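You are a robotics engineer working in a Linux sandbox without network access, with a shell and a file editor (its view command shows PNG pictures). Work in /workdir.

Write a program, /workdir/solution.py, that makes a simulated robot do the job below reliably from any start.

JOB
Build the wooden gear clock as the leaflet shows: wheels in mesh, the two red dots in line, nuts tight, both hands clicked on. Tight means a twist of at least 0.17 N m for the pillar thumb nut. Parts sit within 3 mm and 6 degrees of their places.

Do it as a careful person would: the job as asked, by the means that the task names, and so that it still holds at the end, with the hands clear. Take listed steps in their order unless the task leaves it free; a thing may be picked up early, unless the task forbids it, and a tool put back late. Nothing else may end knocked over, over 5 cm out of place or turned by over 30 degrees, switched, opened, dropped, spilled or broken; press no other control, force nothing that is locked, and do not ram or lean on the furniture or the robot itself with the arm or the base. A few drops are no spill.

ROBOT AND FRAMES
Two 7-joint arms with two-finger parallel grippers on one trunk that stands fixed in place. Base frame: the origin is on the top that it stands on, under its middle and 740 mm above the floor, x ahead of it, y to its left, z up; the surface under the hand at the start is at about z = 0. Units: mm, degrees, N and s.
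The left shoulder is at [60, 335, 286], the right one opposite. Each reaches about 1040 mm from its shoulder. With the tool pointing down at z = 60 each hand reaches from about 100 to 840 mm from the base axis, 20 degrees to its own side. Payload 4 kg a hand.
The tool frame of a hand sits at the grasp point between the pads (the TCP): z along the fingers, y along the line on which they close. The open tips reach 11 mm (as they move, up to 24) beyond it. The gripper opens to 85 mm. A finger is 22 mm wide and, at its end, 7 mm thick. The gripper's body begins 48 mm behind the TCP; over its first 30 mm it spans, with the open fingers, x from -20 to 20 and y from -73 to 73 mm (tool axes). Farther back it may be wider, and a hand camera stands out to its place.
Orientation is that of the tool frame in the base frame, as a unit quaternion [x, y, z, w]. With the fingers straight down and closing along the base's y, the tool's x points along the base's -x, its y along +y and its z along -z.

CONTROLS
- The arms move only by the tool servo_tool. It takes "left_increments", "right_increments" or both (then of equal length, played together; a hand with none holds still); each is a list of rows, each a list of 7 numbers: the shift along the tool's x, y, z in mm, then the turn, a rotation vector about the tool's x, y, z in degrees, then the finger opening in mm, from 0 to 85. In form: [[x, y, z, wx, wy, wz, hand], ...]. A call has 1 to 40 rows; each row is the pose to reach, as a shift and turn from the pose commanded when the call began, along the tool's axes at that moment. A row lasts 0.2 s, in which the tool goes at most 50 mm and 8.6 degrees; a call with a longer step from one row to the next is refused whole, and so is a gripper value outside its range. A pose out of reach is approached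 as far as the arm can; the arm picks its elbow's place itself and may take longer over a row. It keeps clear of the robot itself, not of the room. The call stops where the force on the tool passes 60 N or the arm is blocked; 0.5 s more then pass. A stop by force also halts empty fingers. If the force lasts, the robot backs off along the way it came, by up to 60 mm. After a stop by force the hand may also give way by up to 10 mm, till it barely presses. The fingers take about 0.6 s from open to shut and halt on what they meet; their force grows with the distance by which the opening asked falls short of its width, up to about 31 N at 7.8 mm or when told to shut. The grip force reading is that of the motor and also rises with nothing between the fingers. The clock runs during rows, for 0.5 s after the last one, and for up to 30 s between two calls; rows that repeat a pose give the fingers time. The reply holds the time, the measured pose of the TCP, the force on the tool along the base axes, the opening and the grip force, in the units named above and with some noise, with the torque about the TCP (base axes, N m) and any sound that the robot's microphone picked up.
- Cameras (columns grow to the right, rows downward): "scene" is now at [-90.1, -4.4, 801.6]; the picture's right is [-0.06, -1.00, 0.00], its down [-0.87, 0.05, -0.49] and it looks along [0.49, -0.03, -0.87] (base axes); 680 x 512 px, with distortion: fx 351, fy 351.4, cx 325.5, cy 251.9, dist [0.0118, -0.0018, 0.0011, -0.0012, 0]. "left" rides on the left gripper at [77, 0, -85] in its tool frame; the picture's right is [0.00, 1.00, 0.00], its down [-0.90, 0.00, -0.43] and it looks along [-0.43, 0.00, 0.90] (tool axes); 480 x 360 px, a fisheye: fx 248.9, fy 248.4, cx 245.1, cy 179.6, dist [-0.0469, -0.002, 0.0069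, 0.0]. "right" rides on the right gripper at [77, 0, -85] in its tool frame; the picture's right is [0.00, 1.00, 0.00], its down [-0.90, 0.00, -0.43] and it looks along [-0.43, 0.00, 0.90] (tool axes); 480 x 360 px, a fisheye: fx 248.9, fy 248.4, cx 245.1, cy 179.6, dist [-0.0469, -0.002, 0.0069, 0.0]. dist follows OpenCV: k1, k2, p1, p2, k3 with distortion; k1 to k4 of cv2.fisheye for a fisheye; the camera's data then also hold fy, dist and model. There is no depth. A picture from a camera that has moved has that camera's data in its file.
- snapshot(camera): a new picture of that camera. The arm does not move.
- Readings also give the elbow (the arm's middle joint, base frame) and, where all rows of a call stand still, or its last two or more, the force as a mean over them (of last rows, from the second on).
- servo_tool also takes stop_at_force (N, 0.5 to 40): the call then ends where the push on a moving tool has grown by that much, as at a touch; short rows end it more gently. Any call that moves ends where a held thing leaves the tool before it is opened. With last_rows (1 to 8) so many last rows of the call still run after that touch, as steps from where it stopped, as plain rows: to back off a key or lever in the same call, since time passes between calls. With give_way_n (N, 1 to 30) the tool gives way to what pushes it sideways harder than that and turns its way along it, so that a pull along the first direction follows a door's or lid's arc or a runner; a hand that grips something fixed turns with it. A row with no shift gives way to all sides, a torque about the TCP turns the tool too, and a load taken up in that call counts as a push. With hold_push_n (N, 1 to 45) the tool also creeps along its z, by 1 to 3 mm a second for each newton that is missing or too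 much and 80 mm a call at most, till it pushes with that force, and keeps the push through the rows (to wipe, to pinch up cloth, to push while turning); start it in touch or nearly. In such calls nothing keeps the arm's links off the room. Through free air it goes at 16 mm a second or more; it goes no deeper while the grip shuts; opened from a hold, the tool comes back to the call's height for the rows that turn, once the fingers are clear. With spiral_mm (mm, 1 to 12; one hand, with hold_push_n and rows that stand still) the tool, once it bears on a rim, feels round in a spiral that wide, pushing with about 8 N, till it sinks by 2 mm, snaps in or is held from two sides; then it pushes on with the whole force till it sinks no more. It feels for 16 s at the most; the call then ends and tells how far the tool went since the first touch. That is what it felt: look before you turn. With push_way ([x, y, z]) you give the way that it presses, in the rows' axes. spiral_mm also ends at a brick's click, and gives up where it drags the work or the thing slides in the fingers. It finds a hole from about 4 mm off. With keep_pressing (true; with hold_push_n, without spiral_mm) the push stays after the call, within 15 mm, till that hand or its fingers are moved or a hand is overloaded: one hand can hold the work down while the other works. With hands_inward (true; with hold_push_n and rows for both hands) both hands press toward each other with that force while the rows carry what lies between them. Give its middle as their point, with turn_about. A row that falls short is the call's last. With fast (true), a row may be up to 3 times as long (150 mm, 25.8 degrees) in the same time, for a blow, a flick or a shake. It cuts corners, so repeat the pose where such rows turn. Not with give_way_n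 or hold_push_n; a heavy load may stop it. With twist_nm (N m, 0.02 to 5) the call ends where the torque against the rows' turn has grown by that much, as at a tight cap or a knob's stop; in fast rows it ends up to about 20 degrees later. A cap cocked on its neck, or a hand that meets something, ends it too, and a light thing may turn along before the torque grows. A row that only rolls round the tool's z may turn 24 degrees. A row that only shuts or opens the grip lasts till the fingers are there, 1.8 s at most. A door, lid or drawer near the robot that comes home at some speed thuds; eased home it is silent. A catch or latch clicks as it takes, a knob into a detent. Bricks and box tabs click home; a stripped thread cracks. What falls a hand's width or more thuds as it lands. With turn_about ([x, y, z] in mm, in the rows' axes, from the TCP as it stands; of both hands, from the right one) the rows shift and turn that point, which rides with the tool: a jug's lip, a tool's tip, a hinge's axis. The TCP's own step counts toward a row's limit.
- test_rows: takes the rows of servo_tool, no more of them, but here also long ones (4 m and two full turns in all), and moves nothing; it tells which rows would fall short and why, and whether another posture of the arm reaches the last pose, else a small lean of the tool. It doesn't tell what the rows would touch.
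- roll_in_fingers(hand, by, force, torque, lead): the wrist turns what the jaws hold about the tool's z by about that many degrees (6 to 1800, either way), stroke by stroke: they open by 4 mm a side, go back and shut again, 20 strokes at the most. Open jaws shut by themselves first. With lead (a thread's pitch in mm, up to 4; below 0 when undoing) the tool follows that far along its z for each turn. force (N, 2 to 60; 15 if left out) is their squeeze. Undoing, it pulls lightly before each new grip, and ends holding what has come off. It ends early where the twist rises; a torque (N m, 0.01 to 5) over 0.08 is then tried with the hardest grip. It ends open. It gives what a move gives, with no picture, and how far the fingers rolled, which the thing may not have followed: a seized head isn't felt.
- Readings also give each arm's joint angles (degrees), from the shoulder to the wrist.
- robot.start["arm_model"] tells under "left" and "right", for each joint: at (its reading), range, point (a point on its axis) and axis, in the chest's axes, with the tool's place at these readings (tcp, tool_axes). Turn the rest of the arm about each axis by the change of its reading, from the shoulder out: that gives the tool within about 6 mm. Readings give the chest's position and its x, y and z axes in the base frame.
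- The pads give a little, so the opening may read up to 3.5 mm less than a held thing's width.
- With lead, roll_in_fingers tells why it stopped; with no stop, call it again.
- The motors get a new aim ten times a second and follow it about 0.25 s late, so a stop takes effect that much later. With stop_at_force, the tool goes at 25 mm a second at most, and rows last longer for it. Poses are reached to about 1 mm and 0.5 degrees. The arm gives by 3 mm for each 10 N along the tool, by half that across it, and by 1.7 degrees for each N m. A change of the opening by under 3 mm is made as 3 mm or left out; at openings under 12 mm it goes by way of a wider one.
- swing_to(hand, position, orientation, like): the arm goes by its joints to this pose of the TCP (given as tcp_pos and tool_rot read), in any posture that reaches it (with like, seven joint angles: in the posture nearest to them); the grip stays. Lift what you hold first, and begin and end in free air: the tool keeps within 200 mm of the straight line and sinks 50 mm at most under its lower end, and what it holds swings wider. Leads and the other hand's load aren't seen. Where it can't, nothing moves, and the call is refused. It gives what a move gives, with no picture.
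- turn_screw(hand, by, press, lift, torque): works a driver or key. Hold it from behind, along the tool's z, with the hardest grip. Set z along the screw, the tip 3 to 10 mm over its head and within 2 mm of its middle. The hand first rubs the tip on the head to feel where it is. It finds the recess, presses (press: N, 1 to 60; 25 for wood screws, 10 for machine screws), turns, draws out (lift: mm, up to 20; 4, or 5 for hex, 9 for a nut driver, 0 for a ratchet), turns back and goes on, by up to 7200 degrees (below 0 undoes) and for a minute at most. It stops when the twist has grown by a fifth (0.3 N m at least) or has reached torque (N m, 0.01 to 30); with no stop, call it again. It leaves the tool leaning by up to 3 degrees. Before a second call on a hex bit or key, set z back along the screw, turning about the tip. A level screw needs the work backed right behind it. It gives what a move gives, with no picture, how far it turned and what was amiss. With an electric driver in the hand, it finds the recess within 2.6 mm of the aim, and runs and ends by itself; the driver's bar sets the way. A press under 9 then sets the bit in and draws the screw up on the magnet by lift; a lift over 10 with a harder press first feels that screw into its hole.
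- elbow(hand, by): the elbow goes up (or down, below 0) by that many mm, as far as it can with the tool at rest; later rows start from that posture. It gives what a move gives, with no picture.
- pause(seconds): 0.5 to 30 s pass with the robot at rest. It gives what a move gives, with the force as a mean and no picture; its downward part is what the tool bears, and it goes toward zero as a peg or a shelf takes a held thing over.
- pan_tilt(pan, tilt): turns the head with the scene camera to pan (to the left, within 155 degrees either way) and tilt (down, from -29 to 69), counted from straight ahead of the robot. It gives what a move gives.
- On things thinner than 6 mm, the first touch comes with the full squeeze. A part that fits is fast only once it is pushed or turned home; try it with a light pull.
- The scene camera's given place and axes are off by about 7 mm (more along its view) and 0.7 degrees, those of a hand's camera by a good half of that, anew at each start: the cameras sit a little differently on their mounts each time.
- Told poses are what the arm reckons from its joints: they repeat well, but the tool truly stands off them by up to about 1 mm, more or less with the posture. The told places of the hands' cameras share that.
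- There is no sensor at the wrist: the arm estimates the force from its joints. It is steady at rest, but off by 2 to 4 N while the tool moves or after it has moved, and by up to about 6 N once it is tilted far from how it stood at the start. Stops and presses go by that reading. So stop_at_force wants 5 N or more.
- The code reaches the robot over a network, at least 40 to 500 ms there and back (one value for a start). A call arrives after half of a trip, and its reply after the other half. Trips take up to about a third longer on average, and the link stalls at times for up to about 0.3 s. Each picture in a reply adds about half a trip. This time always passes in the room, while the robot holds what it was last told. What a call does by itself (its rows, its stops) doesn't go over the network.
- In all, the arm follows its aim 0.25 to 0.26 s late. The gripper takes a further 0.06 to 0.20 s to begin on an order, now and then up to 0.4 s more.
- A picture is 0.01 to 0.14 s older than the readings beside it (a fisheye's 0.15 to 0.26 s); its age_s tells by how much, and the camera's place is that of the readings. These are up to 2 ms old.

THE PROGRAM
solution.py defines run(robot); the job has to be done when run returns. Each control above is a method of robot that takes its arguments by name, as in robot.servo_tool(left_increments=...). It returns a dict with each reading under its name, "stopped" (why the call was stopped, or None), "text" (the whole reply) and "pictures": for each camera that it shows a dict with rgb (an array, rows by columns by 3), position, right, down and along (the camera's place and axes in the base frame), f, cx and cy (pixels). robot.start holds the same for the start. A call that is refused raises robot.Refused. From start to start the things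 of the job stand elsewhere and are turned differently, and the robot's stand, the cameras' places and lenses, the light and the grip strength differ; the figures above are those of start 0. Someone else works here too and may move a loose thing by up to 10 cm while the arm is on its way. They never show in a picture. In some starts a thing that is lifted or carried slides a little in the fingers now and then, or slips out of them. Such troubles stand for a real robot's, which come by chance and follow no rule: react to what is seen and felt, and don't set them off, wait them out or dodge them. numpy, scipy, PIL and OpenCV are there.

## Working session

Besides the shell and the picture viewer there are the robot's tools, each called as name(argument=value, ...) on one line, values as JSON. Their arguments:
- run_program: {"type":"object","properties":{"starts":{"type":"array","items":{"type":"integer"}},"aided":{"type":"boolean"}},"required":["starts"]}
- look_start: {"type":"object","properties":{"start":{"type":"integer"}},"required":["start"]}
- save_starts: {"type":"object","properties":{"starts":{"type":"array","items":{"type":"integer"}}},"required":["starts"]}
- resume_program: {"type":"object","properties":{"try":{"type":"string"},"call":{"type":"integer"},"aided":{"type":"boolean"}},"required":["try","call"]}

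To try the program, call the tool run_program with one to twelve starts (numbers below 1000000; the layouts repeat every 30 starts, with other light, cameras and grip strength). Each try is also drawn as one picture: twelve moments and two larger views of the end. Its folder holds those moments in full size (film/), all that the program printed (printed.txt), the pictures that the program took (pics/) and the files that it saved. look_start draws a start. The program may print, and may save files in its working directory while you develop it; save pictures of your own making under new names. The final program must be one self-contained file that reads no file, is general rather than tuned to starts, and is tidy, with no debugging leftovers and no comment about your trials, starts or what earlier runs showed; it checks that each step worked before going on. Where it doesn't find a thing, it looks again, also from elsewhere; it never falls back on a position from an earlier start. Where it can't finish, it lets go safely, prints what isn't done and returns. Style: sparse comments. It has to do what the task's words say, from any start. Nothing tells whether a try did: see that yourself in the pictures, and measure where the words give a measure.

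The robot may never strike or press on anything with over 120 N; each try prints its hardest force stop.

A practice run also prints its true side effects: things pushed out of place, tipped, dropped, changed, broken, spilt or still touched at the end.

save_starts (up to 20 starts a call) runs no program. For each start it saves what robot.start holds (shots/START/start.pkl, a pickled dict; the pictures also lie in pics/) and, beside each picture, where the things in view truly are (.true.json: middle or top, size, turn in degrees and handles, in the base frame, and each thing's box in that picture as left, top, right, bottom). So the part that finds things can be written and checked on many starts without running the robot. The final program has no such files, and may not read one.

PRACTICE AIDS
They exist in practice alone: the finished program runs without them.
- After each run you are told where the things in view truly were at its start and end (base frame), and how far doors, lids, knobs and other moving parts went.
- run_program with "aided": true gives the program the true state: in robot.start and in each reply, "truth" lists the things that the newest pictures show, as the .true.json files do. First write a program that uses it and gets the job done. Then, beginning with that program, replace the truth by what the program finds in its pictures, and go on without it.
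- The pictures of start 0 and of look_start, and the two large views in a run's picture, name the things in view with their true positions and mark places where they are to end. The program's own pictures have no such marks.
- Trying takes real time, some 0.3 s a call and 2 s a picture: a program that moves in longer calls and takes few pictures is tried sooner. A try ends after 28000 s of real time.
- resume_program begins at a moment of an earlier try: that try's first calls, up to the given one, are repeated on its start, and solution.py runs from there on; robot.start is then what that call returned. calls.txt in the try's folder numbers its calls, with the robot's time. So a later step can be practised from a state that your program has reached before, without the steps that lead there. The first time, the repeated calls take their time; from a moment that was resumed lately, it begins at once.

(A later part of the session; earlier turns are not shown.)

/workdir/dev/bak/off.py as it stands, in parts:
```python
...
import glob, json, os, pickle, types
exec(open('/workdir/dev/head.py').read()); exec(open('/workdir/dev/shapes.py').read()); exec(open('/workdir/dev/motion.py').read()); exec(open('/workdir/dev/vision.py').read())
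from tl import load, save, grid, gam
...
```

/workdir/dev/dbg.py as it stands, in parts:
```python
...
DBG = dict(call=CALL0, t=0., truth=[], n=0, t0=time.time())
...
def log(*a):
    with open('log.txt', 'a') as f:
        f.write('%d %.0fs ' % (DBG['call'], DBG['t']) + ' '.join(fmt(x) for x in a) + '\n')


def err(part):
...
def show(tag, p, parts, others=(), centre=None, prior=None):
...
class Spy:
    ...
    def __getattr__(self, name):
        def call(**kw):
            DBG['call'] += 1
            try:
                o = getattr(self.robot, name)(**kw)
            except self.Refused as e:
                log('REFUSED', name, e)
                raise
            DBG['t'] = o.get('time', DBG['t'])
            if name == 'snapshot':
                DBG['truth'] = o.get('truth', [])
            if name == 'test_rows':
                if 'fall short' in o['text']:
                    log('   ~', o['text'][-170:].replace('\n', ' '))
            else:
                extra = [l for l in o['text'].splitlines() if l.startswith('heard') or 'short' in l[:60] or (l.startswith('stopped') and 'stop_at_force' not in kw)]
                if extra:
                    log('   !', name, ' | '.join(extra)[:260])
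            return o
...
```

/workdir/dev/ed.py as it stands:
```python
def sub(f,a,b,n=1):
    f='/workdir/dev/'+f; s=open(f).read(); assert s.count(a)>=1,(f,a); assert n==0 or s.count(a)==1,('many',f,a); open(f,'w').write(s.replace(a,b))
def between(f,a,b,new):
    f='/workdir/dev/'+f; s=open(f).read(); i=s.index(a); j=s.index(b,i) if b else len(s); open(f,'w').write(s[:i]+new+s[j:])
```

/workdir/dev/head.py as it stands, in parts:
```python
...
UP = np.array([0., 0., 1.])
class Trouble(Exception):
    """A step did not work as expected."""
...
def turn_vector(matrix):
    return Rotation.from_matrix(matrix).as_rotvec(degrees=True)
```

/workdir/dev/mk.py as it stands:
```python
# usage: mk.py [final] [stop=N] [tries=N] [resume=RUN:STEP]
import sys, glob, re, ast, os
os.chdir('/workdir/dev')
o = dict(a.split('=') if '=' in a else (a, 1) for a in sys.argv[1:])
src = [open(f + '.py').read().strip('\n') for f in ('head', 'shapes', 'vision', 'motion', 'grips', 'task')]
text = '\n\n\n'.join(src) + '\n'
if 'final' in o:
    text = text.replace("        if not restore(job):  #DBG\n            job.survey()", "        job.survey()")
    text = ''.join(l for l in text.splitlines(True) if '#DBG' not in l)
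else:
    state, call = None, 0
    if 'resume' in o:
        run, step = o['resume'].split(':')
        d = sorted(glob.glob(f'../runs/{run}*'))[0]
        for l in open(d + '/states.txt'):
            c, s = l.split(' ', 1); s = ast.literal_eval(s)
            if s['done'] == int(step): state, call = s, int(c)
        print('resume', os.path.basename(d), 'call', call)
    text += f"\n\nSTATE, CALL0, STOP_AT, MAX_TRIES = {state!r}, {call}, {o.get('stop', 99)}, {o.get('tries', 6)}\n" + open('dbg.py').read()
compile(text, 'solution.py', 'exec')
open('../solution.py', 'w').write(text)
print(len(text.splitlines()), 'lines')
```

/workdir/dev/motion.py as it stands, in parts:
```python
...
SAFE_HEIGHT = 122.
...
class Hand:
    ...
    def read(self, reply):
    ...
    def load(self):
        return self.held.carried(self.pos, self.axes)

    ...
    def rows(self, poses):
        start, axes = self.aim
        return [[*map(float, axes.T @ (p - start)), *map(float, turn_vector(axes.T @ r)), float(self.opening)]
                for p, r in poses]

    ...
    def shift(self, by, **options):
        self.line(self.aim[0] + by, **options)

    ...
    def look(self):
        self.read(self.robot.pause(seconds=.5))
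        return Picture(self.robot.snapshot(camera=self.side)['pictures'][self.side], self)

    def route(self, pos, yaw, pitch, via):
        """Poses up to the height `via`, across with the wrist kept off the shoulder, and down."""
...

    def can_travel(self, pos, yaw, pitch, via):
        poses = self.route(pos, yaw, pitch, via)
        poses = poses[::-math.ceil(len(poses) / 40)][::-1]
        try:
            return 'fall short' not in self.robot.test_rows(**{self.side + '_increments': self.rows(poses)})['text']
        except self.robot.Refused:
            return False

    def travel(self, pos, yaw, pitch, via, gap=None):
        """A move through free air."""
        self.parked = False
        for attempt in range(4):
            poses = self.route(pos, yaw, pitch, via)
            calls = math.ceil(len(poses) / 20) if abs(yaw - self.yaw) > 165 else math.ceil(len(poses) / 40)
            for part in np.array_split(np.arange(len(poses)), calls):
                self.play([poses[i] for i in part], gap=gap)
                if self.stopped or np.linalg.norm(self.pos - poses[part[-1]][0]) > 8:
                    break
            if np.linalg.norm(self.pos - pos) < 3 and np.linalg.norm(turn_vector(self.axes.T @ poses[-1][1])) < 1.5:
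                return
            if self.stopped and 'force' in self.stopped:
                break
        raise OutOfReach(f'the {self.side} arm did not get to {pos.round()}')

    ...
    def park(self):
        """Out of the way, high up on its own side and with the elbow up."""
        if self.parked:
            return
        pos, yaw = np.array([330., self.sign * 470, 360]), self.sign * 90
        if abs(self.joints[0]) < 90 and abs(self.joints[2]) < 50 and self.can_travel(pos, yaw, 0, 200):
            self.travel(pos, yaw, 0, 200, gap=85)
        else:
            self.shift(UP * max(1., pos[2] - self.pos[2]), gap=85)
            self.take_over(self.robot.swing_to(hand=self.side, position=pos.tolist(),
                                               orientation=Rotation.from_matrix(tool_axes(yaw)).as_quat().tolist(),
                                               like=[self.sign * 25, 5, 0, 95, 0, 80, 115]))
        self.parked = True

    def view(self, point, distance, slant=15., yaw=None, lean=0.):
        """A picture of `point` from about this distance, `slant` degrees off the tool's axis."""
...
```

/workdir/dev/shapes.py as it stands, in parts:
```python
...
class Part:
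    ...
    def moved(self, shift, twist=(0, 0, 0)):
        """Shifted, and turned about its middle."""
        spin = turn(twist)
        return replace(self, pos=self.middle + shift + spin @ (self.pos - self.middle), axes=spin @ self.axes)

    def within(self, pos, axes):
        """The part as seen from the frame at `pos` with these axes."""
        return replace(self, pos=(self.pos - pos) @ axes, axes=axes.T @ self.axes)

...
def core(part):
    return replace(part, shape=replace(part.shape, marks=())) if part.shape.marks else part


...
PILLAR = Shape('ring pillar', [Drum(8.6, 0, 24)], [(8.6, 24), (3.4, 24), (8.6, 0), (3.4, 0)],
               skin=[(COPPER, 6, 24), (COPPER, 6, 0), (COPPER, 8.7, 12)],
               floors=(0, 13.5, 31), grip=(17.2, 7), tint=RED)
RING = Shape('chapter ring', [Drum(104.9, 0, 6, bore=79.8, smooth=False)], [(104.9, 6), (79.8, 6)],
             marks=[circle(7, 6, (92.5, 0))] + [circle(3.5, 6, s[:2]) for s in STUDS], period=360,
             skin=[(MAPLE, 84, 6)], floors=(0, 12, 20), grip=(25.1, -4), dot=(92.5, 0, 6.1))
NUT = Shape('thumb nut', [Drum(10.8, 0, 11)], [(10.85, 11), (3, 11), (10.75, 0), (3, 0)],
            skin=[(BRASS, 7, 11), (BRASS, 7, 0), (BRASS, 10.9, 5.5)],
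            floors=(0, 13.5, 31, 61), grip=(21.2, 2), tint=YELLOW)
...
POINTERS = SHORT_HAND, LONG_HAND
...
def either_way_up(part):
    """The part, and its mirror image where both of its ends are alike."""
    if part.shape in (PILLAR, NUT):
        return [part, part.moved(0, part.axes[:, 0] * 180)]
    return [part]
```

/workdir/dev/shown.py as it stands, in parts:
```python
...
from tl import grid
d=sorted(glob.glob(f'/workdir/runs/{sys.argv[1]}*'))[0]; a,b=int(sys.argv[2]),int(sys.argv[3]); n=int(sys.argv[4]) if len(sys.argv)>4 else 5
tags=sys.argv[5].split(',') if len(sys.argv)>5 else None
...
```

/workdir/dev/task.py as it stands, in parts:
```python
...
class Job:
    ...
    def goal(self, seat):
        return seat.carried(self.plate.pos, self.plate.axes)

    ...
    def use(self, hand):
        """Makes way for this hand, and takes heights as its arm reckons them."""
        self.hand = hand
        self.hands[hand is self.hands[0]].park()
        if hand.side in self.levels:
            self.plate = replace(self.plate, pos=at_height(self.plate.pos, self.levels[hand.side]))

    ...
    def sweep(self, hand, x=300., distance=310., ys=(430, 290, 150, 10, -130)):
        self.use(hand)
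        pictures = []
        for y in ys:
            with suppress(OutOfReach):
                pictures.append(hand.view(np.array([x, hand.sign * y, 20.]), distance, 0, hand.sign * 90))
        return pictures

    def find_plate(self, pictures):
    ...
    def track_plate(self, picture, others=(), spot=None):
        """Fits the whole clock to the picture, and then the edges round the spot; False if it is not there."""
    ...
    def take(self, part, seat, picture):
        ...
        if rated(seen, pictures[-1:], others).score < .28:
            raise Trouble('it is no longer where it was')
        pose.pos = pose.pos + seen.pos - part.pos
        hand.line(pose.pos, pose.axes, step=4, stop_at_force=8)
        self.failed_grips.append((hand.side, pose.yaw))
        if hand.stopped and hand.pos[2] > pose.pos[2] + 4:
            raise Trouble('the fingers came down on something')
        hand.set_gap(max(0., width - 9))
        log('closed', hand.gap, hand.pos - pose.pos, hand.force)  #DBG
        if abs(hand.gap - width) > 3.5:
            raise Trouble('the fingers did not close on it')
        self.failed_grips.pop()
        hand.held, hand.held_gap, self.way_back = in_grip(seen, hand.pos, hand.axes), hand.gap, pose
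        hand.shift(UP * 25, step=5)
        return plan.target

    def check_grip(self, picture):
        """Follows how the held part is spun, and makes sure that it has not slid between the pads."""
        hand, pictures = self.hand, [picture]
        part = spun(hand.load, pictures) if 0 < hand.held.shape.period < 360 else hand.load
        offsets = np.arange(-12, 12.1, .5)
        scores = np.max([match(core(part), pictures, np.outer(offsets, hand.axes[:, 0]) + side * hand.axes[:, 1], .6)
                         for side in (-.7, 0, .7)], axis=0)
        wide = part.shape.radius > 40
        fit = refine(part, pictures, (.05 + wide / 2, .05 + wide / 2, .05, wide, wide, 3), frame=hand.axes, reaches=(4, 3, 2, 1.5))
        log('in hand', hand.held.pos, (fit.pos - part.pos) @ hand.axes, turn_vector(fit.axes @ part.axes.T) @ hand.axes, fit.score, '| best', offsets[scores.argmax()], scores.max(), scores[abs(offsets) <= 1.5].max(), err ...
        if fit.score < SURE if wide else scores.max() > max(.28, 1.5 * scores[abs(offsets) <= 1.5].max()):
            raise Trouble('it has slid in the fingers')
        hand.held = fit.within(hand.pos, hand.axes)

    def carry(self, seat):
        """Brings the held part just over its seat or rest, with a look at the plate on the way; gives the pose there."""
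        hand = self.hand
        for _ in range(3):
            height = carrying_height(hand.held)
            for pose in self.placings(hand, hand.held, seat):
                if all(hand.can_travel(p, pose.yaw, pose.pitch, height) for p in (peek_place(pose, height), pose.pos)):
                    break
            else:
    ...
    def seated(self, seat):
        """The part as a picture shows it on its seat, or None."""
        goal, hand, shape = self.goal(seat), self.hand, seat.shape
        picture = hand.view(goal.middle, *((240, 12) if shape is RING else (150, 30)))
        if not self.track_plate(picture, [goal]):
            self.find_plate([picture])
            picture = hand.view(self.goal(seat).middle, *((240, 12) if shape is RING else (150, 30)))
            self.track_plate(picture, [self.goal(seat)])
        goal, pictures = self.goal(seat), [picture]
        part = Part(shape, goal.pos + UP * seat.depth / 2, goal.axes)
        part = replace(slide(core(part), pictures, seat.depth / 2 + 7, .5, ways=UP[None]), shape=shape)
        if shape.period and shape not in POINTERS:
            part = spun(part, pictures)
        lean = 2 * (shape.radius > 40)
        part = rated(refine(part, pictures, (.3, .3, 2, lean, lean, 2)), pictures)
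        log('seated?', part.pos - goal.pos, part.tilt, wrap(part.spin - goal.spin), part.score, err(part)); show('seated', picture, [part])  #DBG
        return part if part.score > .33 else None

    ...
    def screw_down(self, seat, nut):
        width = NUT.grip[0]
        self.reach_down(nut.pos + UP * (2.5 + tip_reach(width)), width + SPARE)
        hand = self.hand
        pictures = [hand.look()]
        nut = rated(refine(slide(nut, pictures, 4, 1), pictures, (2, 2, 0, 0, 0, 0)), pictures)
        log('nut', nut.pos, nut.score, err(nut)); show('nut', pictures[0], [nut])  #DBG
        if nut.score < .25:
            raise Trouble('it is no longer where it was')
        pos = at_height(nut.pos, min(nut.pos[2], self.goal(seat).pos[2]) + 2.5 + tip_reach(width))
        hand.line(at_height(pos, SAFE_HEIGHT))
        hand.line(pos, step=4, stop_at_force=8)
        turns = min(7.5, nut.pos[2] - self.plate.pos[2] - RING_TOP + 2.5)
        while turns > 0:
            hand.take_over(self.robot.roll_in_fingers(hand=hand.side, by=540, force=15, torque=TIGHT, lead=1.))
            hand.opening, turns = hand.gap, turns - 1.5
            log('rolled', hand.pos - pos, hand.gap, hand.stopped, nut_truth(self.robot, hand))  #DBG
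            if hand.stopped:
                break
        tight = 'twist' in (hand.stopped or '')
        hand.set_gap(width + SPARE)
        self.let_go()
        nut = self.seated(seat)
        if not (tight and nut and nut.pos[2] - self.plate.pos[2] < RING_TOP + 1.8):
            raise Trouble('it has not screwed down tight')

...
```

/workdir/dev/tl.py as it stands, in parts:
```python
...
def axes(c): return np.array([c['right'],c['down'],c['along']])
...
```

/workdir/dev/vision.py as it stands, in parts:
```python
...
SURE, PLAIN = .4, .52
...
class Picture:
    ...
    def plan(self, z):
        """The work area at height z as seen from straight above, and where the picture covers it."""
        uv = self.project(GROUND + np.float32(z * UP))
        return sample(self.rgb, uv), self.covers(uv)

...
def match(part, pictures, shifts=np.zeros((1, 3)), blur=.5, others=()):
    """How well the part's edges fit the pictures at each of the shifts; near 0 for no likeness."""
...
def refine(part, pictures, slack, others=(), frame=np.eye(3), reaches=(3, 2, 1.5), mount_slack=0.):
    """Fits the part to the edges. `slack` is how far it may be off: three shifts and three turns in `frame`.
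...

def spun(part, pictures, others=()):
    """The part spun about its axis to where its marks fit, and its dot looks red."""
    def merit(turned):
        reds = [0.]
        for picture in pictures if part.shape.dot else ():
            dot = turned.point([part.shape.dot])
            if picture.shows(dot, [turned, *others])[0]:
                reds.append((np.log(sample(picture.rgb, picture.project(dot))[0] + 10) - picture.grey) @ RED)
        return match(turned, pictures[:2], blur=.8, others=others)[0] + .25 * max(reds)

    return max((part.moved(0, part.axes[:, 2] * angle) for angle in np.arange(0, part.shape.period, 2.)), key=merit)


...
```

View /workdir/v/a.png

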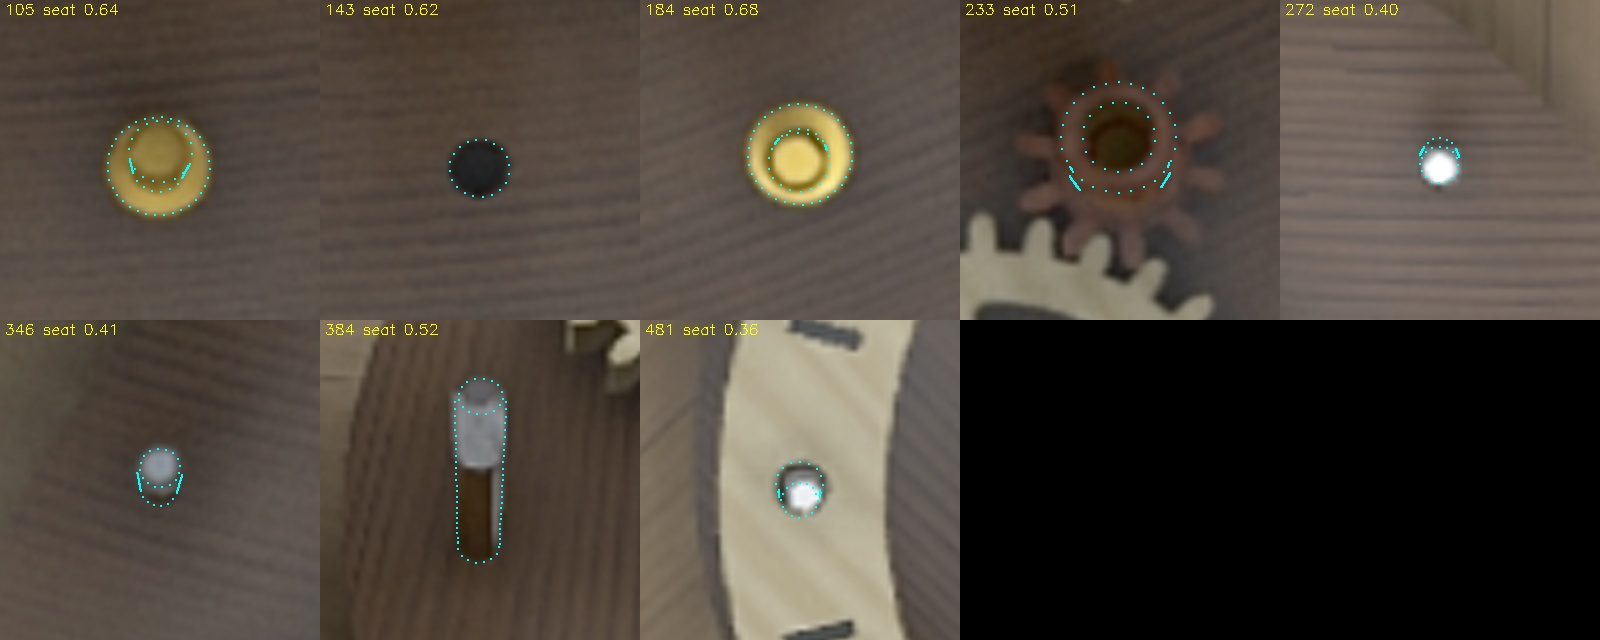

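```bash
cd /workdir/dev; python3 - <<'EOF'
from ed import *
sub('shapes.py', """    if part.shape in (PILLAR, NUT):
        return [part, part.moved(0, part.axes[:, 0] * 180)]
    return [part]""", """    twins = [part, part.moved(0, part.axes[:, 0] * 180)] if part.shape in (PILLAR, NUT) else [part]
    return [twin for twin in twins if twin.tilt < 150]""")
between('motion.py', "    def can_travel(", "    def travel(", '''    def rehearse(self, poses):
        poses = poses[::-math.ceil(len(poses) / 40)][::-1]
        try:
            return 'fall short' not in self.robot.test_rows(**{self.side + '_increments': self.rows(poses)})['text']
        except self.robot.Refused:
            return False

    def can_travel(self, *goal):
        """Whether the route is within reach, once the shoulder joints are unwound where they are near their ends."""
        wound = max(abs(self.joints[0]), abs(self.joints[2]))
        if wound < 150 and self.rehearse(self.route(*goal)):
            return True
        if wound < 100:
            return False
        self.park()
        return self.rehearse(self.route(*goal))

''')
sub('motion.py', """        pos, yaw = np.array([330., self.sign * 470, 360]), self.sign * 90
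        if abs(self.joints[0]) < 90 and abs(self.joints[2]) < 50 and self.can_travel(pos, yaw, 0, 200):
            self.travel(pos, yaw, 0, 200, gap=85)
        else:
            self.shift(UP * max(1., pos[2] - self.pos[2]), gap=85)
""", """        pos, yaw, gap = np.array([330., self.sign * 470, 360]), self.sign * 90, None if self.held else 85
        if abs(self.joints[0]) < 90 and abs(self.joints[2]) < 50 and self.can_travel(pos, yaw, 0, 200):
            self.travel(pos, yaw, 0, 200, gap=gap)
        else:
            log('   swing', self.side, self.joints, self.pos)  #DBG
            self.shift(UP * max(1., pos[2] - self.pos[2]), gap=gap)
""")
sub('vision.py', '''def spun(part, pictures, others=()):
    """The part spun about its axis to where its marks fit, and its dot looks red."""''', '''def spun(part, pictures, others=(), reach=180.):
    """The part spun about its axis to where its marks fit, and its dot looks red."""''')
sub('vision.py', """    return max((part.moved(0, part.axes[:, 2] * angle) for angle in np.arange(0, part.shape.period, 2.)), key=merit)""",
"""    reach = min(reach, part.shape.period // 4 * 2 + 2)
    return max((part.moved(0, part.axes[:, 2] * angle) for angle in np.arange(-reach, reach, 2.)), key=merit)""")
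sub('task.py', """        hand.shift(UP * 25, step=5)
        return plan.target
""", """        self.check_grip(hand.look(), 4.5)
        hand.shift(UP * 25, step=5)
        return plan.target
""")
between('task.py', "    def check_grip(", "    def carry(", '''    def check_grip(self, picture, play=1.5):
        """Follows how the held part rolls between the pads by up to `play`, and makes sure that it has not slid further."""
        hand, pictures = self.hand, [picture]
        part, wide = hand.load, hand.held.shape.radius > 40
        if not wide:
            offsets = np.arange(-12, 12.1, .5)
            scores = np.max([match(core(part), pictures, np.outer(offsets, hand.axes[:, 0]) + side * hand.axes[:, 1], .6)
                             for side in (-.7, 0, .7)], axis=0)
            near = np.where(abs(offsets) <= play, scores, 0)
            log('   offset', offsets[scores.argmax()], scores.max(), near.max(), scores[24])  #DBG
            if scores.max() > max(.28, 1.4 * near.max()):
                show('held', picture, [part], prior=part); log('   slid', err(part))  #DBG
                raise Trouble('it has slid in the fingers')
            if near.max() > max(.28, 1.15 * scores[offsets == 0][0]):
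                part = part.moved(offsets[near.argmax()] * hand.axes[:, 0])
        if part.shape.period and part.shape is not RING:
            part = spun(part, pictures, reach=24)
        fit = refine(part, pictures, (wide / 2, wide / 2, 0, wide, wide, 3), frame=hand.axes, reaches=(4, 3, 2, 1.5))
        log('in hand', hand.held.pos, (fit.pos - hand.load.pos) @ hand.axes, turn_vector(fit.axes @ hand.load.axes.T) @ hand.axes, fit.score, err(fit)); show('held', picture, [fit], prior=part)  #DBG
        if wide and fit.score < SURE:
            raise Trouble('it has slid in the fingers')
        hand.held = fit.within(hand.pos, hand.axes) if part.shape.period else part.within(hand.pos, hand.axes)

''')
sub('task.py', """        picture = hand.view(goal.middle, *((240, 12) if shape is RING else (150, 30)))
        if not self.track_plate(picture, [goal]):
            self.find_plate([picture])
            picture = hand.view(self.goal(seat).middle, *((240, 12) if shape is RING else (150, 30)))
            self.track_plate(picture, [self.goal(seat)])
""", """        angle = dict(distance=240, slant=12) if shape is RING else dict(distance=150, slant=30, lean=20 * (shape is NUT))
        for _ in range(2):
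            picture = hand.view(self.goal(seat).middle, **angle)
            if self.track_plate(picture, [self.goal(seat)]):
                break
            self.find_plate([picture])
""")
sub('task.py', """        goal, hand, shape = self.goal(seat), self.hand, seat.shape
        angle""", """        hand, shape = self.hand, seat.shape
        angle""")
sub('task.py', """        if shape.period and shape not in POINTERS:
            part = spun(part, pictures)
""", """        if shape.period:
            part = spun(part, pictures, reach=40 if shape in POINTERS else 180)
""")
sub('task.py', """                    self.use(hand)
                    return hand.travel(peek, yaw, 0, SAFE_HEIGHT, gap=gap)
""", """                    self.use(hand)
                    if hand.can_travel(peek, yaw, 0, SAFE_HEIGHT) and hand.can_travel(pos, yaw, 0, SAFE_HEIGHT):
                        return hand.travel(peek, yaw, 0, SAFE_HEIGHT, gap=gap)
""")
sub('task.py', "RING_TOP + 1.8", "RING_TOP + 2.5")
sub('dbg.py', """                if 'fall short' in o['text']:
                    log('   ~', o['text'][-170:].replace('\\n', ' '))
""", """                if 'fall short' in o['text']:
                    log('   ~', o['text'][o['text'].rfind('(row'):][:70].replace('\\n', ' '))
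""")
sub('task.py', "log('closed', hand.gap, hand.pos - pose.pos, hand.force)", "log('closed', hand.gap, hand.pos - pose.pos, hand.force, 'J', np.round(hand.joints).astype(int).tolist())")
EOF
python3 mk.py resume=020_start35:7
```

```text
resume 020_start35 call 396
1729 lines
```

resume_program(try="020_start35", call=396, aided=true)

```text
start 35: the program ran to its end; ended at 1622 s after 327 calls; force stops 0; side effects: none; picture: runs/021_start35/film.png
truly, at the start (base frame, mm): walnut back plate middle [315.0, -58.0, 35.0], turned -1.0 degrees; brass arbor pin middle [345.0, 144.0, 30.0], turned 123.0 degrees; cannon pinion middle [390.0, 131.0, 44.0], turned -91.0 degrees; minute wheel middle [280.0, 243.0, 30.0], turned -91.0 degrees; hour wheel middle [402.0, 241.0, 38.0], turned -91.0 degrees; chapter ring middle [403.0, -325.0, 23.0], turned -90.0 degrees; ring pillar middle [248.0, -225.0, 27.0], turned -90.0 degrees; ring pillar middle [219.0, -391.0, 24.0], turned 166.0 degrees; ring pillar middle [266.0, -379.0, 24.0], turned -75.0 degrees; pillar thumb nut middle [248.0, -265.0, 21.0], turned -90.0 degrees; pillar thumb nut middle [248.0, -345.0, 21.0], turned -90.0 degrees; pillar thumb nut middle [204.0, -499.0, 6.0], turned -68.0 degrees; short black pointer middle [388.0, -299.0, 23.0], turned -90.0 degrees; long black pointer middle [404.0, -351.0, 23.0], turned -90.0 degrees; gear clock leaflet middle [600.0, 41.0, 133.0], turned -86.0 degrees; wheel rack middle [341.0, 197.0, 13.0], turned -91.0 degrees
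truly, at the end (base frame, mm): walnut back plate middle [316.0, -58.0, 35.0], turned -2.0 degrees; brass arbor pin middle [272.0, -99.0, 41.0], turned 123.0 degrees; cannon pinion middle [316.0, -58.0, 59.0], turned -107.0 degrees; minute wheel middle [272.0, -99.0, 43.0], turned -81.0 degrees; hour wheel middle [316.0, -58.0, 60.0], turned -96.0 degrees; chapter ring middle [315.0, -59.0, 58.0], turned -2.0 degrees; ring pillar middle [337.0, -148.0, 43.0], turned 165.0 degrees; pillar thumb nut middle [227.0, -32.0, 66.0], turned -60.0 degrees; pillar thumb nut middle [383.0, 5.0, 66.0], turned -96.0 degrees; pillar thumb nut middle [337.0, -148.0, 66.0], turned -68.0 degrees; short black pointer middle [302.0, -47.0, 74.0], turned 52.0 degrees; long black pointer middle [345.0, -42.0, 82.0], turned -61.0 degrees; green cloth middle [232.0, 579.0, 17.0], its own corners [[191.0, 694.0, 1.0], [220.0, 602.0, 1.0], [348.0, 483.0, 1.0], [168.0, 542.0, 1.0]], 25% lying open; chapter ring board middle [363.0, -325.0, 12.0], turned -90.0 degrees; wheel rack middle [341.0, 197.0, 13.0], turned -91.0 degrees
The clock is built.
```

```bash
cd /workdir/runs/021_start35; cut -c1-170 log.txt | grep -v '   plate\|   near\|inspected\|== step' | head -120
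```

```text
396 0s    swing right [169.1 -30.9 125.6 121.3 35.8 45.4 -58.8] [357.4 -145.1 122.2]
407 641s grip right 0.90 [448.6 -405.0 39.5] -149.9 0 to seat
414 652s hover [0.24 -0.33 0.22] 0.97 ERR[-0.40 -0.40 0.10] T0 S0.1
416 657s closed 25.5 [0.95 -0.65 0.46] [0.50 -1.90 2.50] J [-20 37 -12 115 15 29 27]
418 658s in hand [-0.41 -92.3 19.9] [0.08 0.57 -0.00] [0.26 -0.14 -0.11] 0.92 ERR[-0.50 -0.70 0.10] T0 S0.3
424 668s in hand [-0.33 -91.8 19.9] [0.24 0.41 0.00] [-0.20 0.06 -0.22] 0.80 ERR[0.60 0.10 0.50] T0 S0.2
428 673s in hand [-0.08 -91.4 19.9] [0.38 -0.22 -0.00] [0.04 -0.16 0.06] 0.90 ERR[0.60 0.70 0.70] T0 S0.1
430 679s    rise [-0.08 -0.14 0.31] [0.40 -2.00 2.80] True
436 686s seated? [-0.31 -0.38 -0.53] 0.52 -0.38 0.93 ERR[0.00 0.20 -0.50] T0 S0.3
436 686s DONE chapter ring
445 696s grip right 24.2 [247.3 -345.0 43.3] -45.0 -16 to seat
452 705s hover [0.08 -0.01 0.28] 0.80 ERR[-0.50 -0.10 0.10] T0
454 710s closed 22.0 [-0.34 0.38 -0.27] [0.20 -1.10 1.50] J [-43 35 -35 140 24 26 123]
456 711s    offset 0.00 0.74 0.74 0.74
456 711s in hand [-8.40 0.00 26.4] [0.00 0.02 -0.00] [-0.00 -0.00 -0.89] 0.72 ERR[-0.50 -0.10 0.10] T0
462 720s    offset 0.50 0.69 0.69 0.69
462 720s in hand [-8.40 0.00 26.4] [0.00 0.05 0.00] [0.00 -0.00 -1.99] 0.63 ERR[0.00 0.60 0.40] T0
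466 725s    offset 0.50 0.64 0.64 0.62
466 725s in hand [-8.40 -0.00 26.4] [0.00 -0.01 0.00] [0.00 -0.00 0.41] 0.57 ERR[-0.00 -0.40 0.50] T0
468 730s    rise [0.66 0.59 0.88] [0.30 -0.90 1.80] True
474 737s seated? [0.14 -0.10 1.10] 0.00 0.00 0.77 ERR[-1.20 0.90 1.20] T0
479 743s nut [383.5 6.78 67.7] 0.74 ERR[-0.50 -0.20 1.20] T0
483 784s rolled [0.59 -0.08 -1.28] 32.8 None [[walnut b [318.0 -57.0 35.0] -1.00 0] [pillar t [384.0 7.00 71.0] 91.0 0]]
485 829s rolled [0.59 -0.18 -2.18] 32.8 None [[walnut b [318.0 -58.0 35.0] -1.00 0] [pillar t [384.0 7.00 69.0] -89.0 0]]
487 874s rolled [0.29 0.32 -3.08] 32.8 None [[walnut b [318.0 -57.0 35.0] -1.00 0] [pillar t [384.0 7.00 68.0] 92.0 0]]
489 918s rolled [0.29 1.02 -4.78] 32.8 None [[walnut b [318.0 -57.0 35.0] 0.00 0] [pillar t [384.0 8.00 66.0] -84.0 0]]
490 939s    ! roll_in_fingers stopped: the twist at the wrist rose to the torque asked for
491 939s rolled [-0.01 1.02 -4.88] 33.5 the twist at the wrist rose to the torque asked for [[walnut b [318.0 -57.0 35.0] -1.00 0] [pillar t [384.0 8.00 66.0] -95.0 0]]
498 948s seated? [0.19 -0.55 -5.70] 0.00 -0.00 0.68 ERR[-0.40 -0.50 0.40] T0
498 948s DONE thumb nut
507 960s grip right 27.3 [247.5 -265.4 43.1] -285.0 -16 to seat
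514 971s hover [-0.24 -0.22 0.65] 0.79 ERR[-0.70 -0.40 0.30] T0
516 976s closed 20.5 [0.56 -0.31 -0.33] [1.00 -0.50 2.20] J [60 33 34 142 -16 22 -118]
518 978s    offset 0.50 0.72 0.72 0.68
518 978s in hand [-8.06 0.00 26.4] [0.00 -0.02 0.00] [-0.00 -0.00 0.89] 0.63 ERR[-0.10 -0.60 0.30] T1
524 986s    offset 0.50 0.62 0.62 0.60
524 986s in hand [-8.06 0.00 26.4] [0.00 -0.02 0.00] [0.00 -0.00 0.57] 0.55 ERR[0.40 -0.50 0.70] T1
528 991s    offset 0.50 0.65 0.65 0.60
528 991s in hand [-8.06 -0.00 26.4] [0.00 0.00 -0.00] [-0.00 -0.00 -0.08] 0.49 ERR[-0.30 -0.10 0.30] T1
530 996s    rise [0.05 0.26 1.24] [0.80 -1.50 1.60] True
531 1000s    rise [0.09 0.26 1.04] [0.90 -1.60 6.60] False
537 1008s seated? [0.36 0.21 0.80] 0.00 0.00 0.78 ERR[-0.70 -1.70 0.90] T0
542 1016s nut [227.5 -32.6 67.4] 0.76 ERR[-0.50 -0.60 0.90] T0
546 1056s rolled [0.57 0.01 -1.08] 31.5 None [[walnut b [317.0 -57.0 35.0] 0.00 0] [pillar t [228.0 -33.0 71.0] 128.0 0]]
548 1101s rolled [0.17 -0.49 -1.98] 31.5 None [[walnut b [317.0 -57.0 35.0] 0.00 0] [pillar t [228.0 -33.0 69.0] -52.0 0]]
550 1146s rolled [-0.13 -0.49 -3.58] 31.5 None [[walnut b [317.0 -57.0 35.0] 0.00 0] [pillar t [228.0 -33.0 68.0] 128.0 0]]
552 1190s rolled [-1.03 -0.29 -5.48] 31.5 None [[walnut b [316.0 -57.0 35.0] 0.00 0] [pillar t [227.0 -32.0 66.0] -52.0 0]]
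553 1211s    ! roll_in_fingers stopped: the twist at the wrist rose to the torque asked for
554 1211s rolled [-1.33 -0.09 -5.78] 31.5 the twist at the wrist rose to the torque asked for [[walnut b [316.0 -57.0 35.0] -1.00 0] [pillar t [227.0 -32.0 66.0] -59.0 0]
561 1220s seated? [-0.13 -0.03 -5.72] 0.00 0.00 0.73 ERR[-0.20 -0.40 0.30] T0
561 1220s DONE thumb nut
570 1232s grip right 13.1 [203.6 -498.7 27.9] -82.5 -8 to seat
577 1241s hover [0.12 -0.27 -0.84] 0.76 ERR[-0.30 -0.20 -0.60] T0
579 1247s closed 20.5 [0.60 0.01 -0.64] [-0.50 -1.70 1.40] J [-64 32 -11 141 9 14 143]
581 1248s    offset 0.00 0.75 0.75 0.75
581 1248s in hand [-3.68 0.00 26.2] [0.00 -0.00 0.00] [-0.00 -0.00 0.26] 0.71 ERR[0.40 -0.20 -0.60] T1
587 1256s    offset 0.00 0.69 0.69 0.69
587 1256s in hand [-3.68 0.00 26.2] [0.00 -0.00 -0.00] [0.00 -0.00 0.02] 0.66 ERR[-0.40 -0.60 0.30] T1
591 1262s    offset 0.00 0.67 0.67 0.67
591 1262s in hand [-3.68 0.00 26.2] [0.00 -0.00 0.00] [-0.00 -0.00 0.01] 0.56 ERR[-0.00 -0.60 0.10] T1
593 1266s    rise [0.12 -0.27 0.27] [-0.20 -1.00 3.10] True
599 1273s seated? [0.09 -0.08 0.42] 0.00 0.00 0.78 ERR[-0.70 0.20 0.50] T0
604 1279s nut [339.6 -146.8 67.0] 0.73 ERR[-0.40 0.20 0.50] T0
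608 1320s rolled [-1.40 -0.70 -1.08] 32.8 None [[walnut b [316.0 -57.0 35.0] -1.00 0] [pillar t [338.0 -147.0 71.0] 120.0 0]]
610 1364s rolled [-1.00 -0.90 -2.38] 32.8 None [[walnut b [316.0 -58.0 35.0] -1.00 0] [pillar t [338.0 -148.0 69.0] -60.0 0]]
612 1410s rolled [-1.50 -1.30 -3.18] 33.5 None [[walnut b [316.0 -58.0 35.0] -1.00 0] [pillar t [338.0 -148.0 68.0] 115.0 0]]
613 1463s    ! roll_in_fingers stopped: the twist at the wrist rose to the torque asked for
614 1463s rolled [-2.30 -1.20 -4.68] 32.5 the twist at the wrist rose to the torque asked for [[walnut b [316.0 -58.0 35.0] -2.00 0] [pillar t [337.0 -148.0 66.0] -68.0 0
621 1471s seated? [-0.19 0.08 -4.99] 0.00 0.00 0.64 ERR[-0.60 -1.10 1.10] T0
621 1471s DONE thumb nut
630 1480s grip right 3.69 [370.6 -299.6 44.5] -180.2 0 to seat
637 1492s hover [0.37 0.46 -0.12] 0.59 ERR[-0.10 0.10 0.50] T0 S0.8
639 1498s closed 30.8 [0.06 0.24 0.04] [-0.70 -0.70 1.80] J [13 30 10 131 -14 20 9]
641 1499s    offset 0.50 0.43 0.43 0.43
641 1499s in hand [-0.01 0.00 23.9] [-0.00 -0.00 0.00] [0.00 -0.00 1.37] 0.49 ERR[-0.10 -0.10 0.50] T0 S-0.5
647 1510s    offset 1.00 0.45 0.45 0.38
647 1510s in hand [-0.01 -0.00 23.9] [1.00 0.00 -0.00] [-0.00 0.00 0.13] 0.50 ERR[-0.10 0.50 0.70] T0 S-0.8
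651 1515s    offset 0.00 0.39 0.39 0.39
651 1515s in hand [0.99 -0.00 23.9] [0.00 0.00 -0.00] [-0.00 0.00 -1.53] 0.48 ERR[-0.50 0.00 0.30] T0 S1.2
653 1520s    rise [0.58 0.11 0.99] [-0.60 -0.90 2.40] True
659 1526s seated? [0.14 0.31 -0.26] 0.00 -0.63 0.60 ERR[-0.50 -0.70 -0.20] T0 S0.7
667 1541s    ! servo_tool heard: snap
667 1541s pressed 14 [0.74 0.44 -0.67] [0.20 -1.20 1.80] True [heard: snap]
670 1545s DONE short hand
679 1554s grip right 1.89 [371.2 -350.9 46.1] -179.9 0 to seat
686 1564s hover [-0.16 -0.32 -0.71] 0.55 ERR[-0.00 0.20 0.90] T0 S0.6
688 1570s closed 21.2 [-0.20 -0.13 -0.18] [0.60 -1.60 2.30] J [5 30 11 132 -16 20 21]
690 1571s    offset 0.50 0.37 0.37 0.35
690 1571s in hand [0.20 0.00 24.3] [-0.00 0.00 0.00] [0.00 0.00 -0.06] 0.40 ERR[-0.00 0.00 0.90] T0 S0.7
696 1580s    offset 2.00 0.40 0.37 0.26
696 1580s in hand [0.20 -0.00 24.3] [1.50 0.00 0.00] [-0.00 -0.00 0.25] 0.41 ERR[1.70 0.70 0.80] T0 S0.3
700 1585s    offset 6.50 0.29 0.24 0.19
700 1585s in hand [1.70 0.00 24.3] [0.00 0.00 -0.00] [-0.00 0.00 0.12] 0.36 ERR[0.90 0.20 0.50] T0 S0.2
702 1589s    rise [-0.12 0.03 5.44] [0.00 -1.50 1.70] True
703 1594s    rise [1.10 0.96 0.67] [0.30 -1.80 7.30] False
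709 1600s seated? [0.25 -0.05 -0.77] 0.00 1.46 0.49 ERR[-0.00 -0.20 1.30] T6 S0.8
717 1613s    ! servo_tool heard: snap
717 1613s pressed 14 [0.64 0.73 0.04] [0.90 -1.10 1.90] True [heard: snap]
720 1616s DONE long hand
```

```bash
cd /workdir/dev; python3 - <<'EOF'
from ed import *
sub('task.py', """        self.check_grip(hand.look(), 4.5)
""", """        self.check_grip(hand.look(), fresh=True)
""")
sub('task.py', '''    def check_grip(self, picture, play=1.5):
        """Follows how the held part rolls between the pads by up to `play`, and makes sure that it has not slid further."""''',
'''    def check_grip(self, picture, fresh=False):
        """Follows how the part has rolled between the closing pads, and makes sure that it has not slid since."""''')
sub('task.py', "abs(offsets) <= play,", "abs(offsets) <= (4.5 if fresh else 1.5),")
sub('task.py', "if near.max() > max(.28, 1.15 * scores[offsets == 0][0]):", "if fresh and near.max() > max(SURE, 1.15 * scores[offsets == 0][0]):")
EOF
cat > sm.py <<'EOF'
# sm.py RUNPREFIX : short summary of each try's log
import sys,glob,re,os
for d in sorted(glob.glob(f'/workdir/runs/{sys.argv[1]}*')):
    if not os.path.exists(d+'/log.txt'): print(d,'no log'); continue
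    L=open(d+'/log.txt').read().splitlines()
    print('##',os.path.basename(d),L[-1].split()[:2],'done',sum('DONE' in l for l in L),'stirs',sum('rise' in l for l in L)-sum('to seat' in l for l in L),'swings',sum('swing' in l for l in L),'|',open(d+'/printed.txt').read().strip()[-150:].replace('\n',' '))
    last=None
    for l in L:
        if re.search('TROUBLE|REFUSED|to rest|heard: (?!snap)|force|left the',l):
            k=' '.join(l.split()[2:])
            if k!=last: print('   ',l[:150])
            last=k
EOF
python3 mk.py tries=4
```

```text
1729 lines
```

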